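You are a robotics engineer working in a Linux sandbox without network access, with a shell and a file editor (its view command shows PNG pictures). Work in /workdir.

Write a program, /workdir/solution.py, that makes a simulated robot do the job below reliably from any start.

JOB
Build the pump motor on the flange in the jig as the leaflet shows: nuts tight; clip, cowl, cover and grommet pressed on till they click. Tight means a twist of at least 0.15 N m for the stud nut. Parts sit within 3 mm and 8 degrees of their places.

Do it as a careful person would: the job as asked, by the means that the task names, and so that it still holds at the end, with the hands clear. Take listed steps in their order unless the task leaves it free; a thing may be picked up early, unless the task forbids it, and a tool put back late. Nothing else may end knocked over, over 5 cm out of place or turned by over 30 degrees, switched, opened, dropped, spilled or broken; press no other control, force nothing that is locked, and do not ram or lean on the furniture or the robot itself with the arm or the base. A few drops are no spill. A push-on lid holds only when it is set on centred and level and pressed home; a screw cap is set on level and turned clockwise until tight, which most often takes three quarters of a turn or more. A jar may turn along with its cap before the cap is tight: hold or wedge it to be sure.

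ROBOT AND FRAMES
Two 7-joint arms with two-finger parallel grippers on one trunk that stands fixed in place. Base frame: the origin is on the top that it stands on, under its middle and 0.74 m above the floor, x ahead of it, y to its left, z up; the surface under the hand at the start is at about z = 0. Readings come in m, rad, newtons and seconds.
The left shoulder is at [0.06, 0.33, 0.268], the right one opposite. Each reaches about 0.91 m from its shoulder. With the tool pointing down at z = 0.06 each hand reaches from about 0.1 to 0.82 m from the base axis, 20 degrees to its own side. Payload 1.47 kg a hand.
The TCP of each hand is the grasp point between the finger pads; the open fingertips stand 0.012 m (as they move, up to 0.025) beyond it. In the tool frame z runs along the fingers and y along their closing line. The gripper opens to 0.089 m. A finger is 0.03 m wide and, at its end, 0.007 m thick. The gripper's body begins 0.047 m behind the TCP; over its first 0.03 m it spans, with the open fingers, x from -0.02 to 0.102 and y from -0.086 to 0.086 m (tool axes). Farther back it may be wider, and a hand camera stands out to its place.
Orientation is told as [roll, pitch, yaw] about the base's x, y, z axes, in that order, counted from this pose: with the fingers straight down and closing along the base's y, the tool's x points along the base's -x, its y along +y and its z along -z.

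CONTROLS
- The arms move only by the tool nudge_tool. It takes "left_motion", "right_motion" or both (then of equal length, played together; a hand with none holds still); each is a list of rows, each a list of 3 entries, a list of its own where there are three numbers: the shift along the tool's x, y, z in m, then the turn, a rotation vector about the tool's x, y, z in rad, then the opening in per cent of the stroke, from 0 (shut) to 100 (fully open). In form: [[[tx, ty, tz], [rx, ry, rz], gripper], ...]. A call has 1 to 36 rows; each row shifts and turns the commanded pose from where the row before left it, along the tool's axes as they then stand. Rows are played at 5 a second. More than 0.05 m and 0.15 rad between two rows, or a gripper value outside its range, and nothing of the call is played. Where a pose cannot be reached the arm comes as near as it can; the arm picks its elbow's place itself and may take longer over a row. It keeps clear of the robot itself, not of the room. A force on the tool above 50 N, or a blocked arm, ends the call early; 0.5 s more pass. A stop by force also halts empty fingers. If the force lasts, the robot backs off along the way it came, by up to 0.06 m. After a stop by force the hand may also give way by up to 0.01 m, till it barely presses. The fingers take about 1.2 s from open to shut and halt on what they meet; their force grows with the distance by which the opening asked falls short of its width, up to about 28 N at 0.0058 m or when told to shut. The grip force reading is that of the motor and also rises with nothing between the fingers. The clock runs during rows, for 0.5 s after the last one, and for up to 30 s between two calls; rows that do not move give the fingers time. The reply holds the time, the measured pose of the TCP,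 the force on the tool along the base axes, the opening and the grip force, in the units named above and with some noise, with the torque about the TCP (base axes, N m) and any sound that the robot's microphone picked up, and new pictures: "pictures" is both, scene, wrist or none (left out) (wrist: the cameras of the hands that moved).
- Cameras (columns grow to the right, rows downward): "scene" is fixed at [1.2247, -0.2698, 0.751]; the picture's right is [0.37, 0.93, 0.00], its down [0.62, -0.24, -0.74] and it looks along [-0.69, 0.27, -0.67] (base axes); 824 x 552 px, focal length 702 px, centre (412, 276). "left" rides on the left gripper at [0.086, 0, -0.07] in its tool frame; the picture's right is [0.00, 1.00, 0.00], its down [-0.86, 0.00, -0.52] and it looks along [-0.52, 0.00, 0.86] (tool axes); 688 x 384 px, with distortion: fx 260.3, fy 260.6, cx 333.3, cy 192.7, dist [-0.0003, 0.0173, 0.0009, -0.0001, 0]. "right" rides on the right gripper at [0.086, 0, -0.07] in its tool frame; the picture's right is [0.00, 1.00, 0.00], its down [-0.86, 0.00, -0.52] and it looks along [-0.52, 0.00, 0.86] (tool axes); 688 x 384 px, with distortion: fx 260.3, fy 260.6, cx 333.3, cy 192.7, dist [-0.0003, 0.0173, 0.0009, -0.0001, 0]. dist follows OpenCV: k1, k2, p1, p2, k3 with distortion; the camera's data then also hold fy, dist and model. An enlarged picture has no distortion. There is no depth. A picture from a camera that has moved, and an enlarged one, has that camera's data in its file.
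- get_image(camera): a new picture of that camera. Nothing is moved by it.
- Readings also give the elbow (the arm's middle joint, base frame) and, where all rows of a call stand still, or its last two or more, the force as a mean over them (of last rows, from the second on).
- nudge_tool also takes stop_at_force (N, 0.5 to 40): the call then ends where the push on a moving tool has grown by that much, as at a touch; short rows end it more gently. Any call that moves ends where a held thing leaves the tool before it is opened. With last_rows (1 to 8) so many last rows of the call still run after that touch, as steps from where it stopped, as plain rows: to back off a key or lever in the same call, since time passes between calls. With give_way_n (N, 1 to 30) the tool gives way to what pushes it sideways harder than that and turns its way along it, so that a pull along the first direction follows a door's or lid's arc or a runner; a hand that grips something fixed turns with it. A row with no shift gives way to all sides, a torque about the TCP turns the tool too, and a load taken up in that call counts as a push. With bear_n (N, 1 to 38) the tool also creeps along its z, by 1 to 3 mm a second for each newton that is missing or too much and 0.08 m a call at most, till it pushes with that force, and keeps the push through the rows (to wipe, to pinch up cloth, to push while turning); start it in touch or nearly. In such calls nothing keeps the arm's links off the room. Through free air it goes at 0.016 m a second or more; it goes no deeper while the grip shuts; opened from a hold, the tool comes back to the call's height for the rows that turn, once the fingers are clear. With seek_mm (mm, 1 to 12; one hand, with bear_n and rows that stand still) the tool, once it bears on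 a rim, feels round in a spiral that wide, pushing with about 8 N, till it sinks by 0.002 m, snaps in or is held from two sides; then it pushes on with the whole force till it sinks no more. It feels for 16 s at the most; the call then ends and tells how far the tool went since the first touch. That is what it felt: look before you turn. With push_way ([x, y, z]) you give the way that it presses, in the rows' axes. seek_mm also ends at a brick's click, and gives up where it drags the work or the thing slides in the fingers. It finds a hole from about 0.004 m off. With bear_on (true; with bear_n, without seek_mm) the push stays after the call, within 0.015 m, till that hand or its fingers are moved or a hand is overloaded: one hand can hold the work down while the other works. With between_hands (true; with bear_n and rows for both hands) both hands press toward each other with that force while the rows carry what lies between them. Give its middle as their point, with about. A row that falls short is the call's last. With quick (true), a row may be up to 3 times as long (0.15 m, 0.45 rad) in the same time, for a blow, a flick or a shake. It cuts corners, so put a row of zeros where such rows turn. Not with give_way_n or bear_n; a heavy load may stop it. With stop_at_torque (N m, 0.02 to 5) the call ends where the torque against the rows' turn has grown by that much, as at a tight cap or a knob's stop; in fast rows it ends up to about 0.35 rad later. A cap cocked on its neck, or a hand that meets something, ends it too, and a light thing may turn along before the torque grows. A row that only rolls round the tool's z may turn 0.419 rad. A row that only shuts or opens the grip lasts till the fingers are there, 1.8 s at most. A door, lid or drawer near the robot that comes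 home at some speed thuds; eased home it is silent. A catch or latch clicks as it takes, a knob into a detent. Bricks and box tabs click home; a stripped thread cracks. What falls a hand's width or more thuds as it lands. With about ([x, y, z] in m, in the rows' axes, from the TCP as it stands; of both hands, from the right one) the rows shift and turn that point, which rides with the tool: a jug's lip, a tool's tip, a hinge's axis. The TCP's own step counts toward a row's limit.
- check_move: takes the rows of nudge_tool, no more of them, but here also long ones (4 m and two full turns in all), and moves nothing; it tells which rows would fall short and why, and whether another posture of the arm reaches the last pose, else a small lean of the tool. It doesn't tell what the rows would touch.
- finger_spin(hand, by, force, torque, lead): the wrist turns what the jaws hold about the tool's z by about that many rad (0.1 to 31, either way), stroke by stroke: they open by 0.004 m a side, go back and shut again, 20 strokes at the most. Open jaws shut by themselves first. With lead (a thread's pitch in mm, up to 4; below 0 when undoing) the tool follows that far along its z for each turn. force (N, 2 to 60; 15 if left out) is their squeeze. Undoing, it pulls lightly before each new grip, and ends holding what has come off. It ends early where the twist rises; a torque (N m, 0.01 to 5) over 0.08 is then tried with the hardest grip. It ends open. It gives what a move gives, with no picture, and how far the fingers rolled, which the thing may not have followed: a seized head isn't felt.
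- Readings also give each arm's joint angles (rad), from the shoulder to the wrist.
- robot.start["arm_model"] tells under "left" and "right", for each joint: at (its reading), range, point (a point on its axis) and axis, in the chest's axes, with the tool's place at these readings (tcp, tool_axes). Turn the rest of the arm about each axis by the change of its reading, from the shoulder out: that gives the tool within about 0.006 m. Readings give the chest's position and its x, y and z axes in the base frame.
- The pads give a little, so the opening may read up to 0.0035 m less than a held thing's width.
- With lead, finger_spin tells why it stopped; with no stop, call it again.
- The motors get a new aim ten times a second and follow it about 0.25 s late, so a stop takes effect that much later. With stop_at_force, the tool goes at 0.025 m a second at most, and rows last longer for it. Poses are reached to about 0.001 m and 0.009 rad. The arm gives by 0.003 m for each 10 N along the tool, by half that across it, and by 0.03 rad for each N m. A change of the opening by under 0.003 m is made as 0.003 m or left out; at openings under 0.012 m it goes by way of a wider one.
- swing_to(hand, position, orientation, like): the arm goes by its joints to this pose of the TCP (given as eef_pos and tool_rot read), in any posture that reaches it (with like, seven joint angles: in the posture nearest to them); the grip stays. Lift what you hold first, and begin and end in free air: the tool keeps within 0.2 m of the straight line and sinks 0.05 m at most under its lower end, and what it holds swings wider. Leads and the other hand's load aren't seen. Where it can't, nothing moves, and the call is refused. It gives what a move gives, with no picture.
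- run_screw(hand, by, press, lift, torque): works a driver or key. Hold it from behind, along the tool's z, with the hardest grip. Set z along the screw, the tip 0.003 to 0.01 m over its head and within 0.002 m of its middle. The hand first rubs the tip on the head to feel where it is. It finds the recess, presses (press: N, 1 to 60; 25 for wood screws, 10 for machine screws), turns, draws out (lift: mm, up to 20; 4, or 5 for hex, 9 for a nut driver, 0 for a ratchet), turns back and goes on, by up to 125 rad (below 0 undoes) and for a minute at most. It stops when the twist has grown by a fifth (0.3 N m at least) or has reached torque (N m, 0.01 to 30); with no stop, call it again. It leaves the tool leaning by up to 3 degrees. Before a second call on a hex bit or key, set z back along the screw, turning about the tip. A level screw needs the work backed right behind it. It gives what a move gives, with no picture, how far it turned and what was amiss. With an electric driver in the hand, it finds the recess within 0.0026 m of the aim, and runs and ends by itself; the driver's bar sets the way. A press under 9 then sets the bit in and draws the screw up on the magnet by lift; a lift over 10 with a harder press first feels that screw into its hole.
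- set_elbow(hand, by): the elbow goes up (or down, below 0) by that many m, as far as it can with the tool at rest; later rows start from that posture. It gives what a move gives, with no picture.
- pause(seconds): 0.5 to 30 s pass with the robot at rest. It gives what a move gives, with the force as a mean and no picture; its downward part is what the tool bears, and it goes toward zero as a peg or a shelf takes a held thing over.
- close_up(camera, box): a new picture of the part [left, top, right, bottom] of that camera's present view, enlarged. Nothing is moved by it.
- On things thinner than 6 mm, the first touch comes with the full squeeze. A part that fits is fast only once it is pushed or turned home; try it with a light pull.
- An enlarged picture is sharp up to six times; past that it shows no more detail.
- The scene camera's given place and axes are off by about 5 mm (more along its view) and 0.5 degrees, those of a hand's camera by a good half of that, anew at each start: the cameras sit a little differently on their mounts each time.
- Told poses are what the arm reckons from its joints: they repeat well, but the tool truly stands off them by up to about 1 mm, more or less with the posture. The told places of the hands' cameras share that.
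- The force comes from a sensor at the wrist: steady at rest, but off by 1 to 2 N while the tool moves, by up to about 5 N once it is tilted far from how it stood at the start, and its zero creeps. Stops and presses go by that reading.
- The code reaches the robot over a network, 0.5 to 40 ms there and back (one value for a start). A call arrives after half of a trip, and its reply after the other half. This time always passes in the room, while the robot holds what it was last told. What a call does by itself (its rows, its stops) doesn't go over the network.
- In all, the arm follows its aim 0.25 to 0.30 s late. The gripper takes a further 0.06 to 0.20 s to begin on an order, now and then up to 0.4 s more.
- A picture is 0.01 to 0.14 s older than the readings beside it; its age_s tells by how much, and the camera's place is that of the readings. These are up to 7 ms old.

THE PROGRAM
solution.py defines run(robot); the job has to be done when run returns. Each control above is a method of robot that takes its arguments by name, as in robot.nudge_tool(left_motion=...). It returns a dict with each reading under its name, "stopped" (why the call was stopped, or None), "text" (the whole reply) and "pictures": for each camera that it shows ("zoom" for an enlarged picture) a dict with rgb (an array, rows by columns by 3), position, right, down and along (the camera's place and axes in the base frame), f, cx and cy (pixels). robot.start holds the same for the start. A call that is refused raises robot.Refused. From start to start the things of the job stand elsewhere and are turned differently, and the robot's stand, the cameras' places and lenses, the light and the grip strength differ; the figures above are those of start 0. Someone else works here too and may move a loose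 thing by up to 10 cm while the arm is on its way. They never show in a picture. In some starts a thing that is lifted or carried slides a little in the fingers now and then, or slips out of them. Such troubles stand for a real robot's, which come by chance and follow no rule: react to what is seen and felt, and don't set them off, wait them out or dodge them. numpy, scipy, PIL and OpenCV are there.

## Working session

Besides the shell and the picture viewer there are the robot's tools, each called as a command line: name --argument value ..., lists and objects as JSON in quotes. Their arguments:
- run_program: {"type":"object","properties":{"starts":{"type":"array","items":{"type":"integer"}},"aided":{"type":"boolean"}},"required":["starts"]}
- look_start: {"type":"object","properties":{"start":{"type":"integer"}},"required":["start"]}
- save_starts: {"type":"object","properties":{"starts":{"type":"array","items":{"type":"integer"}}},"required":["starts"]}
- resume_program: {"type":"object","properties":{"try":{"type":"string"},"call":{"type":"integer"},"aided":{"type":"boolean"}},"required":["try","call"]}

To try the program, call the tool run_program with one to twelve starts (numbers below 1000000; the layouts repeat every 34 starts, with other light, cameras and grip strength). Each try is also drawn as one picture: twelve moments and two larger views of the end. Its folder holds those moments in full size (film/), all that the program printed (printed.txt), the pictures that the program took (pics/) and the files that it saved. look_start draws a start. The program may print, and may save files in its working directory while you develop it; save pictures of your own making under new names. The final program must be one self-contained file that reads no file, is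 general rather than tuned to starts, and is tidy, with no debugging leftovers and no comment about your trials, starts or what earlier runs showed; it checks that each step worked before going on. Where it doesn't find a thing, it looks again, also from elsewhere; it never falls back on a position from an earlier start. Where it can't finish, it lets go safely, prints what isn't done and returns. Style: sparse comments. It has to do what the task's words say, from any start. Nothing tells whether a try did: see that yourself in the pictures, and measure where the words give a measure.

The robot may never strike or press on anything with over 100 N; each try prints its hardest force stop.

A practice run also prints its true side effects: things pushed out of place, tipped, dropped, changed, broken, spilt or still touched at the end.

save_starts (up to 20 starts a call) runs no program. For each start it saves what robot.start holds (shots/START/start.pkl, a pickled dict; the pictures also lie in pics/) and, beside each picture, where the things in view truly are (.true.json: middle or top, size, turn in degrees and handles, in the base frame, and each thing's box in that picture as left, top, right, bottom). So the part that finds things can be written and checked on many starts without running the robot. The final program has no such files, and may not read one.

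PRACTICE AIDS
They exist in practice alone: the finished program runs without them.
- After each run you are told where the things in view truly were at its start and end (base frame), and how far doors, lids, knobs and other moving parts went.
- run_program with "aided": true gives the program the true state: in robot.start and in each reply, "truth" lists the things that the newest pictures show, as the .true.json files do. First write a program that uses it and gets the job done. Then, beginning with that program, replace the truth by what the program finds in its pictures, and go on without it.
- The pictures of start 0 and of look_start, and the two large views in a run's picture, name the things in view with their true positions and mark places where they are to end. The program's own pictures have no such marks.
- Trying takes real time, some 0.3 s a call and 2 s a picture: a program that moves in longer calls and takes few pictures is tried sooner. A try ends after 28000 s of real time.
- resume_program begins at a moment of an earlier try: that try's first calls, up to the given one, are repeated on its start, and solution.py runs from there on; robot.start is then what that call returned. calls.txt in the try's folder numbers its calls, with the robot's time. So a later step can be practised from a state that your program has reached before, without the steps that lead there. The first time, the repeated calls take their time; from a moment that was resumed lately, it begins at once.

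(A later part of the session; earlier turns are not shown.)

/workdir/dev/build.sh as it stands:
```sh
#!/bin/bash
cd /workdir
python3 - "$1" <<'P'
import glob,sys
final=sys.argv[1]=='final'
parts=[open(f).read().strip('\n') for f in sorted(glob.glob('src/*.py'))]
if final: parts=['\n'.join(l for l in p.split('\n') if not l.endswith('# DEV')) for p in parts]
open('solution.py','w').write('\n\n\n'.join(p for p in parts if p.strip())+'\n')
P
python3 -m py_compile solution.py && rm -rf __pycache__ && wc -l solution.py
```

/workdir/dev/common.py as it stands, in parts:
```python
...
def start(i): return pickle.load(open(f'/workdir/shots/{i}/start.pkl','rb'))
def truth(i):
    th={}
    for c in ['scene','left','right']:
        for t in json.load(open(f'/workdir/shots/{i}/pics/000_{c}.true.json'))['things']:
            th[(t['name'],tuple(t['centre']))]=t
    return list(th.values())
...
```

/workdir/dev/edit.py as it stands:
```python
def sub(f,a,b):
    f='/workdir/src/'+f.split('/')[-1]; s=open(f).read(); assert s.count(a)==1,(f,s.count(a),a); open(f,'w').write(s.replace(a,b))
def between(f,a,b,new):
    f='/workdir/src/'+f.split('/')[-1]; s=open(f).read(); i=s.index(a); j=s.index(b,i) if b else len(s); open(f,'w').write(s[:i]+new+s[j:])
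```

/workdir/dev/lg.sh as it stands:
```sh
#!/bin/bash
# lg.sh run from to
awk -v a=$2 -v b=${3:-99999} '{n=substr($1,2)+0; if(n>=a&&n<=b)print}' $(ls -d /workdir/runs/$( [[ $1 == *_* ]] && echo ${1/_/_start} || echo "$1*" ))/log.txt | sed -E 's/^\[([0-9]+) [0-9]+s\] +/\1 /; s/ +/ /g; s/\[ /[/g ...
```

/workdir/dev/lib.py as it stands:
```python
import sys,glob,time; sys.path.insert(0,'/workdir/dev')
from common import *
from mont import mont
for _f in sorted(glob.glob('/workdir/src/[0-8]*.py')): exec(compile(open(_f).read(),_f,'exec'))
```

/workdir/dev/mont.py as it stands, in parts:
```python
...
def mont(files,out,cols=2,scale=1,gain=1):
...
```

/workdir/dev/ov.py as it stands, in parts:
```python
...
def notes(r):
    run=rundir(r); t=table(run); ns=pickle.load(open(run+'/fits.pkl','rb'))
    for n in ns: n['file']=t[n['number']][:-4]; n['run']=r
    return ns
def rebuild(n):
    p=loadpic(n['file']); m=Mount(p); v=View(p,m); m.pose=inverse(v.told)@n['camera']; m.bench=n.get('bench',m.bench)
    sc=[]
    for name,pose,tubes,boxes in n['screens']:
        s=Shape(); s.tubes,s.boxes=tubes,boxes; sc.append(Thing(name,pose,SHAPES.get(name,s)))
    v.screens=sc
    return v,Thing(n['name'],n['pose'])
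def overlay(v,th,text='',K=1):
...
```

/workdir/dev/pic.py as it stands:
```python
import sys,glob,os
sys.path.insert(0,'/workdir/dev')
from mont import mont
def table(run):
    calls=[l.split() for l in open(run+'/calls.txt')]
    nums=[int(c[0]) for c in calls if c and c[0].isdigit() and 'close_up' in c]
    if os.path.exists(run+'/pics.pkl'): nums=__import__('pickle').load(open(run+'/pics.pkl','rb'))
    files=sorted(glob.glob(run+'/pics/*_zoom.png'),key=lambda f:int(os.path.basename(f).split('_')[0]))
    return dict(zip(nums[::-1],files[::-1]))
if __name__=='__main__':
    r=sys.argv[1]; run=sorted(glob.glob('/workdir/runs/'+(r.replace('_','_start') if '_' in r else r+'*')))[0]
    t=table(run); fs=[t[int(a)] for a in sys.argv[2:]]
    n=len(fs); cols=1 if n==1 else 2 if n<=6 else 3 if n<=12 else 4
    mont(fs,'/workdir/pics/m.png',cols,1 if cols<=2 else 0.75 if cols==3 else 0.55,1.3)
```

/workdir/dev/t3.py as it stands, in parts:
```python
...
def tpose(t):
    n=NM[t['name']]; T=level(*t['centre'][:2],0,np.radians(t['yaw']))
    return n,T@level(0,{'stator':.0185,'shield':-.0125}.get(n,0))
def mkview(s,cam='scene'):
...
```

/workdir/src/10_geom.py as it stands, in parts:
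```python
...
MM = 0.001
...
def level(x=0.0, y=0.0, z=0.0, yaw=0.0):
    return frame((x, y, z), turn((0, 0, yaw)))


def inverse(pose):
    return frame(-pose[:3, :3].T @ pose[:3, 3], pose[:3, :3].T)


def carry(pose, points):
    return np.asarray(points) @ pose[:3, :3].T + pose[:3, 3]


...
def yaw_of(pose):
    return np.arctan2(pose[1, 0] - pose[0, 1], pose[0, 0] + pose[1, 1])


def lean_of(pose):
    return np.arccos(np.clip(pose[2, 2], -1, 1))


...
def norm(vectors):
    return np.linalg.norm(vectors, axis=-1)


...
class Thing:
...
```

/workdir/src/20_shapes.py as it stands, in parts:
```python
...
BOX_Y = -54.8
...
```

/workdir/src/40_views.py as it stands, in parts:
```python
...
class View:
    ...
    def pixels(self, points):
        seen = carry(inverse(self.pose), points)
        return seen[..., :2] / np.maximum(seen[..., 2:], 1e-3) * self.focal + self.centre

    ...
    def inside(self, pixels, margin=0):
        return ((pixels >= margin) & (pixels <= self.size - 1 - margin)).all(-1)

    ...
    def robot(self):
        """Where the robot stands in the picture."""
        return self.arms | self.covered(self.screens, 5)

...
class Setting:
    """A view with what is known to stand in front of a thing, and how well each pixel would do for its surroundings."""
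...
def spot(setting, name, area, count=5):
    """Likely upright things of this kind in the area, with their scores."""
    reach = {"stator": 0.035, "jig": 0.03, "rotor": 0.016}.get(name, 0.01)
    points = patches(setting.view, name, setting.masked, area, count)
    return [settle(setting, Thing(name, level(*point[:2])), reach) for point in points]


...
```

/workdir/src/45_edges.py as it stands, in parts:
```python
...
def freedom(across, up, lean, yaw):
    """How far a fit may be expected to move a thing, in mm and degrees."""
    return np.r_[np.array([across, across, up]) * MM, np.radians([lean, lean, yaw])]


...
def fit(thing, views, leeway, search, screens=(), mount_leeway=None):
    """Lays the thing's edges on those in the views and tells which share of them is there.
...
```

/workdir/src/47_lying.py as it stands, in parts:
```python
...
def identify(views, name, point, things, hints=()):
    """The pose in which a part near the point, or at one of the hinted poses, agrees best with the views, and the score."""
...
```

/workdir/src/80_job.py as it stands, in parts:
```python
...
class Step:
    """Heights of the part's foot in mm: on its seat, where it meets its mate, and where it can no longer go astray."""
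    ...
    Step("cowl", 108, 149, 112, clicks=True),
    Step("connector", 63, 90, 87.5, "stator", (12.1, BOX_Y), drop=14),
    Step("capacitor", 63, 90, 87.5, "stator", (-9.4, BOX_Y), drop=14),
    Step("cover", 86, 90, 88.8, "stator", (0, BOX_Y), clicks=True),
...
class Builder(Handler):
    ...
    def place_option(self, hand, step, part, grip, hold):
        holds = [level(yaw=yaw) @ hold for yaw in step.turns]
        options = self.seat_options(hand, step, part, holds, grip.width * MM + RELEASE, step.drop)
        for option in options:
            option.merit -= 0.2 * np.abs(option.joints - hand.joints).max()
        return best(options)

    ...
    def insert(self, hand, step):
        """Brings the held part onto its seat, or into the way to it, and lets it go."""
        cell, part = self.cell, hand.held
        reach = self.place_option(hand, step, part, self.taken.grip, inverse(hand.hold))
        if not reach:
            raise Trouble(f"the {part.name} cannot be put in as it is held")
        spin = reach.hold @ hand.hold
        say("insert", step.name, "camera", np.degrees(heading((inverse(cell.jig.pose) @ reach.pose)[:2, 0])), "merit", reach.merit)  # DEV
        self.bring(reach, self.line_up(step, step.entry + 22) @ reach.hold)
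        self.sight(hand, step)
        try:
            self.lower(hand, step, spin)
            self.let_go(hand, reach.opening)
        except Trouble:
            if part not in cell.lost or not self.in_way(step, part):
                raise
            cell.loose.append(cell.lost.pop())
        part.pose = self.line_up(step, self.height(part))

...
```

```bash
cd /workdir && cat > dev/s6.py <<'EOF'
import sys; sys.path.insert(0,'/workdir/dev')
from ov import *
from itertools import groupby
for r in sys.argv[2:]:
    ns=[n for n in notes(r) if n['tag']=='examine' and (sys.argv[1]=='all' or n['name']==sys.argv[1])]
    for k,(key,g) in enumerate(groupby(ns,key=lambda n:(n['name'],float(n['support'])))):
        if k>=3: break
        g=list(g); n=g[0]; vs=[rebuild(x)[0] for x in g]
        for v in vs: v.screens=[s for s in v.screens if s.name in('gripper','mast')]
        things=[Thing(a,b) for a,b in n['things']]; t0=time.time()
        sc,t=identify(vs,n['name'],n['point'],things,n['hints'])
        print(r,n['number'],n['name'],'was %.2f now %.2f'%(n['support'],sc),(t.place/MM).round(1),'lean %.1f yaw %.1f'%(np.degrees(lean_of(t.pose)),np.degrees(yaw_of(t.pose))),'%.0fs'%(time.time()-t0),flush=True)
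EOF
python3 dev/s6.py stator 028_5 028_7 028_12
```

```text
028_5 132 stator was 0.24 now 0.57 [ 815.  -277.3    0.1] lean 0.1 yaw 56.1 29s
028_5 148 stator was 0.21 now 0.51 [ 815.1 -277.7    0.1] lean 0.0 yaw 56.1 28s
028_5 158 stator was 0.20 now 0.36 [ 814.1 -275.3    1.9] lean 1.3 yaw 56.0 33s
028_7 114 stator was 0.25 now 0.55 [256.1  97.6  -0.1] lean 0.3 yaw 147.4 29s
028_7 128 stator was 0.27 now 0.58 [256.3  97.6   0.1] lean 0.4 yaw 147.4 29s
028_7 141 stator was 0.29 now 0.63 [256.2  97.8   0.1] lean 0.3 yaw 147.3 28s
028_12 123 stator was 0.19 now 0.43 [839.9  34.4  -1.2] lean 0.1 yaw -7.6 30s
028_12 138 stator was 0.27 now 0.48 [840.   34.8   0.7] lean 0.2 yaw -7.6 30s
028_12 157 stator was 0.19 now 0.44 [840.5  34.2  -1.5] lean 0.1 yaw -7.6 30s
```

```bash
cd /workdir && cat > dev/s7.py <<'EOF'
import sys; sys.path.insert(0,'/workdir/dev')
from ov import *
from t3 import tpose,mkview
for i in range(20):
    s=start(i); tr=[tpose(t) for t in truth(i) if t['name']=='motor stator']
    if not tr: print(i,'none'); continue
    T=tr[0][1]; row=[]
    for c in('scene','left','right'):
        v=mkview(s,c)
        f=spot(Setting(v,v.robot),'stator',np.array([.45,0,.68]),4)
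        good=[round(float(a),2) for a,b in f if norm(b.place-T[:3,3])<.025]; bad=[round(float(a),2) for a,b in f if norm(b.place-T[:3,3])>=.025]
        px=v.pixels(T[:3,3]+(0,0,.03)); vis=v.inside(px,10) and not v.robot[int(px[1]),int(px[0])]
        row.append('%s %s %s bad %s'%(c[0],'VIS' if vis else '---',max(good,default='-'),max(bad,default='-')))
    print(i,' | '.join(row))
EOF
python3 dev/s7.py
```

```text
0 s VIS 0.84 bad 0.31 | l --- - bad 0.2 | r --- - bad 0.32
1 s VIS 0.81 bad 0.32 | l VIS 0.77 bad 0.35 | r --- - bad 0.3
2 s VIS 0.72 bad 0.27 | l VIS 0.71 bad 0.28 | r VIS 0.67 bad 0.35
3 s VIS 0.71 bad 0.3 | l VIS 0.64 bad 0.25 | r VIS 0.75 bad 0.22
4 s VIS 0.84 bad 0.3 | l --- - bad 0.29 | r --- - bad 0.36
5 s VIS 0.83 bad 0.3 | l --- - bad 0.23 | r VIS 0.74 bad 0.3
6 s VIS 0.81 bad 0.33 | l --- - bad 0.32 | r --- - bad 0.28
7 s VIS 0.73 bad 0.29 | l --- - bad 0.3 | r VIS 0.73 bad 0.26
8 s VIS 0.83 bad 0.28 | l --- - bad 0.34 | r --- - bad 0.36
9 s VIS 0.86 bad 0.32 | l --- - bad 0.32 | r --- - bad 0.34
10 s VIS 0.71 bad 0.31 | l VIS 0.71 bad 0.3 | r VIS 0.81 bad 0.27
11 s VIS 0.73 bad 0.31 | l --- - bad 0.34 | r --- - bad 0.33
12 s --- - bad 0.5 | l VIS 0.7 bad 0.2 | r VIS 0.83 bad 0.34
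13 s VIS 0.76 bad 0.3 | l VIS 0.46 bad 0.27 | r VIS 0.73 bad 0.21
14 s --- - bad 0.34 | l VIS 0.64 bad 0.28 | r VIS 0.64 bad 0.36
15 s --- - bad 0.33 | l --- - bad 0.25 | r --- - bad 0.41
16 s VIS 0.75 bad 0.29 | l --- - bad 0.3 | r VIS 0.74 bad 0.33
17 s VIS 0.85 bad 0.29 | l --- - bad 0.29 | r --- - bad 0.35
18 s VIS 0.78 bad 0.32 | l VIS - bad 0.32 | r VIS 0.71 bad 0.31
19 s VIS 0.81 bad 0.33 | l --- - bad 0.3 | r --- - bad 0.24
```

```bash
cd /workdir && grep -n -E "TROUBLE|shift|set down|examine|pressed|felt|STATE|refused" runs/028_start5*/log.txt | head -12 | cut -c1-200; W=150 dev/lg.sh 028_3 655 668; W=170 dev/lg.sh 028_3 755 838 | grep -v -E "^[0-9]+ [lr] t"
```

```text
80:[69 89s] STATE 0 call 69 t 46.2
96:[82 106s] TROUBLE the bearing cannot be put in as it is held
97:[82 106s] set down bearing [300.04  74.87  26.32] lean 0.0 
142:[121 165s]   pressed bearing 44.7 -> 41.7 of 42 force 23.0 []
144:[122 168s] STATE 1 call 122 t 107.7
146:[123 172s] shift stator right tilt 44.69 45 16
150:[126 180s] TROUBLE the stator is not where it was
160:[138 236s] examine stator [ 838.98 -269.98   41.91] score 0.24 [ 828.02 -290.44   30.18] lean 0.27 bottom 0.05
161:[138 240s] shift stator right tilt 44.69 45 16
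166:[142 264s] TROUBLE the stator is not where it was
176:[154 320s] examine stator [ 838.98 -269.98   41.91] score 0.21 [ 828.17 -290.86   30.22] lean 0.1 bottom 0.16
182:[162 387s] examine stator [ 806.26 -277.35   50.26] score 0.2 [ 832.53 -284.94   30.94] lean 0.2 bottom 0.81
655 r t 1164.1 p [399.9 -50.8 190.9] err [-0.5 0.1 0.08] a [0. 0. -0.5] F [0.6 0.7 0.4] w 0.0/23N T [-0.1 0.08 -0.02]
655 take cowl left tilt 14.9 60 12.99 0.04
656 r t 1167.2 p [533.1 -258.5 347.1] err [0.31 -0.04 0.03] a [-0.1 -0. -0.] F [0.4 0.9 0.2] w 0.0/23N T [-0.12 0.06 -0.03]
657 l t 1168.4 p [196.9 502.5 369.6] err [0.15 0.07 -0.39] a [-0.1 -0.2 -0.] F [0.1 0.2 -0.1] w 72.0/0N T [0. 0.04 0.01]
658 l t 1170.8 p [457.6 210.4 277.4] err [0.01 -0.8 0.04] a [0.1 0.1 -0.2] F [1.1 0.9 0.3] w 72.0/0N T [-0.11 0.2 0.02]
659 l t 1172.4 p [349.9 -66.7 192.7] err [-0.56 -0.65 -0.34] a [0. -0.1 0.2] F [0.7 0.8 0.4] w 72.0/0N T [-0.1 0.15 -0.01]
660 refused [1.67 0.36 0. 2.04 -0.39 0.67 1.44]
661 l t 1173.8 p [213. -167.3 141.8] err [-0.35 -0.6 0.02] a [0.2 0.1 -0.1] F [0.8 0.8 0.3] w 72.0/0N T [-0.09 0.16 -0.02]
662 refused [1.67 0.36 0. 2.04 -0.39 0.67 1.44]
662 TROUBLE the left arm cannot swing there
662 take cowl left tilt 14.9 60 14.78 0.04
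663 r t 1176.0 p [532.9 -258.4 346.8] err [0.11 0.06 -0.27] a [-0.1 0.1 0.1] F [0.6 0.6 0.1] w 0.0/23N T [-0.08 0.09 -0.02]
664 l t 1180.8 p [112.1 -162.2 96.] err [-0.35 -0.02 0.46] a [-0.1 0. -0.2] F [0.7 0.4 -0.5] w 72.0/0N T [-0.06 0.14 -0.02]
665 l t 1181.8 p [38.8 -211.4 87.] err [-0.35 -0.6 0.49] a [0.1 -0. -0.1] F [0.5 0.2 -0.8] w 72.0/0N T [-0.03 0.13 0.01]
666 confirm cowl [0.61 0.61] [40.95 -208.88 -0.09] moved [0.31 0.46 -0.24]
667 l t 1182.8 p [39.8 -210.1 73.6] err [0.32 0.25 -0.67] a [0.1 0.1 -0.2] F [0.6 0.5 -0.3] w 72.0/0N T [-0.05 0.13 0.01]
668 confirm cowl [0.44 0.44] [41.25 -208.6 -0.15] moved [0.3 0.28 -0.06]
760 pressed capacitor 64.16 -> 63.76 of 63 force 20.9 []
761 STATE 16 call 761 t 1298.5
762 take cover right tilt 0.0 51.2 12.96 0.05
765 confirm cover [0.6 0.62] [218.44 121.04 0.26] moved [1.01 -0.94 0.21]
767 confirm cover [0.53 0.53] [218.52 121.17 0.05] moved [0.08 0.12 -0.22]
771 held cover 0.72 0 [-0.62 0.5 0.03] [-0. 0. -0.16]
774 held cover 0.76 0 [0.51 -0.08 -0.58] [0.03 -0.2 -0.02]
774 slide 0.5 swing 0.04
775 insert cover camera -90.12 merit 4.48
778 jig 0.87 [0.31 0.19 0.41] 0.02
779 mate stator 0.62 [-0.17 0.05 42.07 -0.69 -54.76 89.95] -0.54
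780 held cover 0.78 0 [0.16 -0.11 -0.19] [0.06 0.69 -0.02]
780 slide 0.63 swing 0.72
788 lowered 0 [-0.96 -54.46 90.25] release 86
790 held cover 0.78 0 [0.03 0.01 0.11] [-0.1 -0.53 -0.06]
790 slide 0.65 swing 0.19
796 lowered 1 [-0.88 -54.92 90.75] release 86
798 held cover 0.77 0 [-0.1 0.04 -0.37] [-0.25 0. -0.09]
798 slide 0.86 swing 0.32
804 lowered 2 [-0.6 -54.59 90.42] release 86
806 held cover 0.7 0 [-0.44 -0.36 0.83] [0.13 0.3 0.09]
806 slide 0.26 swing 0.51
812 lowered 3 [-0.45 -54.95 90.1] release 86
814 held cover 0.77 0 [0.36 0.18 -0.45] [-0.02 -0.35 -0.08]
814 slide 0.5 swing 0.2
820 lowered 4 [0.22 -54.4 86.84] release 86
830 pressed cover 86.45 -> 86.35 of 86 force 7.3 ['snap']
831 STATE 17 call 831 t 1363.6
832 take grommet left tilt 0.0 18 12.72 0.05
838 confirm grommet [0.65 0.67] [267.6 -213.73 0.37] moved [0.24 -0.34 0.17]
```

```bash
cd /workdir && W=170 dev/lg.sh 028_5 69 122 | grep -v -E "^[0-9]+ [lr] t"; cat > dev/s8.py <<'EOF'
import sys; sys.path.insert(0,'/workdir/dev')
from ov import *
out=[]
for r in sys.argv[1:]:
    J=None
    for n in notes(r):
        if n['tag']=='jig': J=n['pose']
        if n['tag']=='mate' and n['name']=='stator':
            v,th=rebuild(n); a=carry(inverse(J)@th.pose,(0,BOX_Y*MM,.048))/MM
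            t=Thing('stator',J@level(0,0,.042)); s=fit(t,[v],freedom(.4,.2,.05,.8),.003); b=carry(inverse(J)@t.pose,(0,BOX_Y*MM,.048))/MM
            print(r,n['number'],'was %.2f'%n['support'],a.round(2),'now %.2f'%s,b.round(2),(carry(inverse(J),t.place)/MM).round(2))
            if r=='028_3': out.append(overlay(v,t,str(n['number'])))
mont(out,'/workdir/pics/m.png',2,1)
EOF
python3 dev/s8.py 028_3 023_3 024_3 024_7
```

```text
69 confirm capacitor [0.83 0.83] [804.45 46.09 -0.] moved [0.18 0.32 -0.]
69 survey []
69 STATE 0 call 69 t 46.2
69 take bearing right tilt 0.0 26 13.79 0.15
72 confirm bearing [0.75 0.75] [615.8 -24.73 0.12] moved [-0.56 -0.11 -0.22]
74 confirm bearing [0.65 0.65] [615.73 -24.74 0.05] moved [-0.06 -0.01 -0.07]
78 held bearing 0.96 0 [-0.34 0.39 -0.09] [-0. -0. 0.]
81 held bearing 0.95 0 [0.23 0.12 -0.54] [0. -0.23 0.]
81 slide 1.53 swing 0.7
82 TROUBLE the bearing cannot be put in as it is held
82 set down bearing [300.04 74.87 26.32] lean 0.0 
89 take bearing right tilt 0.0 26 13.61 0.15
92 confirm bearing [0.81 0.81] [539.3 166.74 -0.21] moved [-0.69 -1.45 -0.27]
94 confirm bearing [0.79 0.79] [539.81 167.31 0.47] moved [0.51 0.56 0.68]
98 held bearing 0.94 0 [0.1 -0.46 -0.04] [-0. -0. 0.]
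101 held bearing 0.94 0 [0.08 0.12 -0.02] [-0.03 -0.16 0.]
101 slide 0.77 swing 0.4
102 insert bearing camera -44.8 merit 5.12
105 jig 0.8 [-0.09 -0. 0.48] 0.15
106 held bearing 0.92 0 [0.09 -0.08 -0.16] [0.02 -0.01 -0.]
106 slide 0.86 swing 0.38
108 lowered 0 [0.38 -0.18 45.42] release 44
121 pressed bearing 44.7 -> 41.7 of 42 force 23.0 []
122 STATE 1 call 122 t 107.7
028_3 217 was 0.63 [ -0.41 -54.79  90.04] now 0.85 [ -0.49 -54.79  90.02] [-0.71  0.   42.02]
028_3 712 was 0.51 [ -0.26 -54.8   90.11] now 0.60 [ -0.27 -54.78  90.02] [-0.09  0.02 42.02]
028_3 745 was 0.63 [ -1.  -54.9  90.1] now 0.72 [ -0.84 -54.89  90.01] [-0.11 -0.09 42.02]
028_3 779 was 0.62 [ -0.69 -54.76  90.05] now 0.83 [ -0.78 -54.78  89.99] [-0.13  0.03 42.  ]
023_3 189 was 0.65 [ -0.14 -55.22  89.82] now 0.87 [ -0.34 -55.25  89.98] [-0.12 -0.45 41.99]
```

View /workdir/pics/m.png

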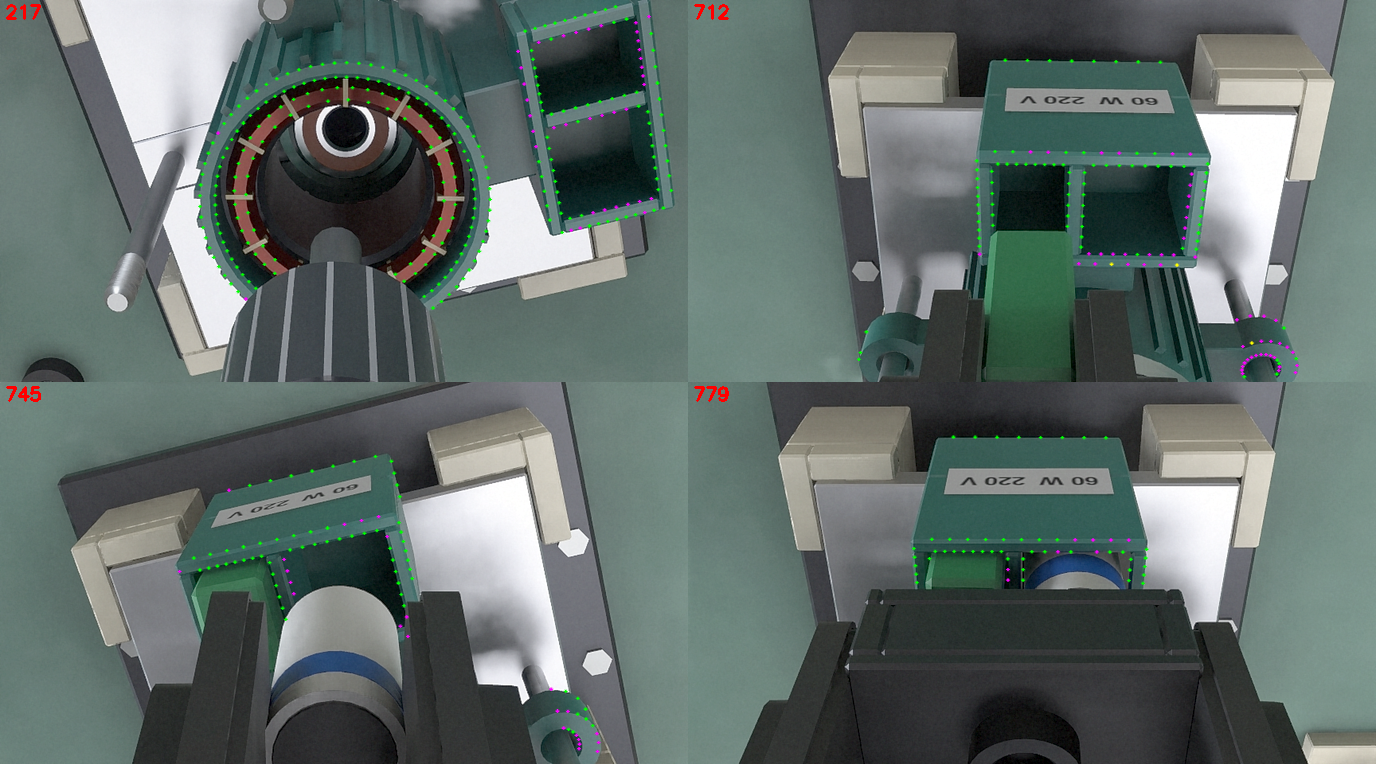

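```bash
cd /workdir && W=150 dev/lg.sh 028_5 70 88; grep -h "slide" runs/028_start3/log.txt | awk '{printf "%s ", $4}'
```

```text
70 r t 48.9 p [500. -49.8 299.5] err [-0.24 0.03 -0.5] a [0.2 0. -0.1] F [-0.1 -0.1 -0.2] w 38.3/0N T [0.01 -0.03 0.]
71 r t 50.2 p [616.2 -25.2 175.8] err [-0.15 -0.58 -0.24] a [0.1 0.3 -0.] F [-0.1 0. -0.6] w 38.3/0N T [0.01 -0.02 0.01]
72 confirm bearing [0.75 0.75] [615.8 -24.73 0.12] moved [-0.56 -0.11 -0.22]
73 r t 51.9 p [616.3 -25.1 40.4] err [0.5 -0.37 0.23] a [-0. -0.3 -0.] F [-0.6 -0.2 -0.3] w 38.3/0N T [0.03 -0.09 0.01]
74 confirm bearing [0.65 0.65] [615.73 -24.74 0.05] moved [-0.06 -0.01 -0.07]
75 r t 52.9 p [615.8 -24.5 40.8] err [0.07 0.24 0.71] a [-0. -0.3 -0.] F [-0.3 -0.1 -0.2] w 38.3/0N T [0.02 -0.04 0.01]
76 r t 54.0 p [616. -24.3 27.2] err [0.27 0.44 -0.67] a [-0. 0.5 -0.] F [-0.2 -0.2 0.1] w 38.3/0N T [0.03 -0.04 0.01]
77 r t 55.3 p [615.9 -24.4 27.] err [0.17 0.34 -0.87] a [-0. 0.5 -0.] F [-0.2 -0.3 0.] w 25.9/28N T [0.04 -0.02 0.01]
78 held bearing 0.96 0 [-0.34 0.39 -0.09] [-0. -0. 0.]
79 r t 56.9 p [616. -24.4 39.7] err [0.27 0.34 -0.17] a [-0. 0.5 -0.] F [0.2 0. -0.1] w 25.9/28N T [0. 0.02 0.01]
80 r t 57.7 p [615.3 -24.8 46.9] err [-0.43 -0.06 -0.97] a [-0. 0.5 -0.] F [-0.1 0. -0.4] w 25.9/28N T [0. -0.01 0.01]
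81 held bearing 0.95 0 [0.23 0.12 -0.54] [0. -0.23 0.]
81 slide 1.53 swing 0.7
82 r t 60.1 p [616.1 -23.9 176.3] err [0.37 0.84 -1.04] a [-0.1 0.5 -0.] F [-0.2 0.1 -0.6] w 25.9/28N T [-0.02 -0.04 0.]
82 TROUBLE the bearing cannot be put in as it is held
82 set down bearing [300.04 74.87 26.32] lean 0.0 
83 r t 62.1 p [299.6 74.5 178.4] err [-0.44 -0.37 0.08] a [-0.1 0.1 0.2] F [-0.4 0.1 -0.5] w 25.9/28N T [0. -0.06 0.01]
84 r t 64.0 p [300. 75.1 47.5] err [-0.04 0.23 -0.82] a [-0.1 0.1 0.2] F [-0.1 -0.4 -0.2] w 25.9/28N T [0.06 -0.02 0.01]
85 r t 66.2 p [300.1 74.6 27.2] err [0.06 -0.27 0.88] a [-0.1 0.1 0.1] F [-0.8 -0.9 2.3] w 25.9/28N T [-0.04 -0.02 0.01]
86 r t 67.3 p [300.1 74.5 26.8] err [0.06 -0.37 0.48] a [-0.1 0.1 0.2] F [-0.3 0. -0.2] w 30.0/0N T [0.01 -0.05 0.01]
87 r t 68.5 p [300.1 74.5 26.8] err [0.06 -0.37 0.48] a [-0.1 0.1 0.2] F [-0.3 0. -0.1] w 38.1/0N T [0.01 -0.05 0.01]
88 r t 69.5 p [300. 74.3 40.5] err [-0.04 -0.57 -0.28] a [-0.1 0.1 0.1] F [-0.4 -0.3 -0.1] w 38.1/0N T [0.06 -0.08 0.01]
0.46 0.32 0.27 0.38 0.52 0.68 0.91 0.17 0.51 0.89 0.84 0.52 0.62 0.49 0.47 0.68 0.57 0.7 1.03 1.2 4.09 1.27 0.72 0.71 0.98 0.97 0.68 0.39 0.8 0.21 0.98 0.76 0.5 0.63 0.65 0.86 0.26 0.5 0.3 0.69 
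```

```bash
cd /workdir && cat > /tmp/e.py <<'EOF'
import sys; sys.path.insert(0,'/workdir/dev')
from edit import *
sub('80_job.py','reach = self.place_option(hand, step, part, self.taken.grip, inverse(hand.hold))','reach = self.place_option(hand, replace(step, drop=step.drop + 2), part, self.taken.grip, inverse(hand.hold))')
sub('80_job.py','Step("connector", 63,','Step("connector", 62.2,')
sub('80_job.py','Step("capacitor", 63,','Step("capacitor", 63.3,')
EOF
python3 /tmp/e.py && dev/build.sh && python3 dev/t7.py 3 5 2>&1 | tail -5 | cut -c1-200
```

```text
2365 solution.py
3 20s 67 ['bearing t15', 'nut t15', 'cowl t15', 'grommet:none']
5 22s 70 ['stator:move[ 0.82 -0.28] t45 w45/16', 'seal t15', 'capacitor t30', 'grommet:none']
```

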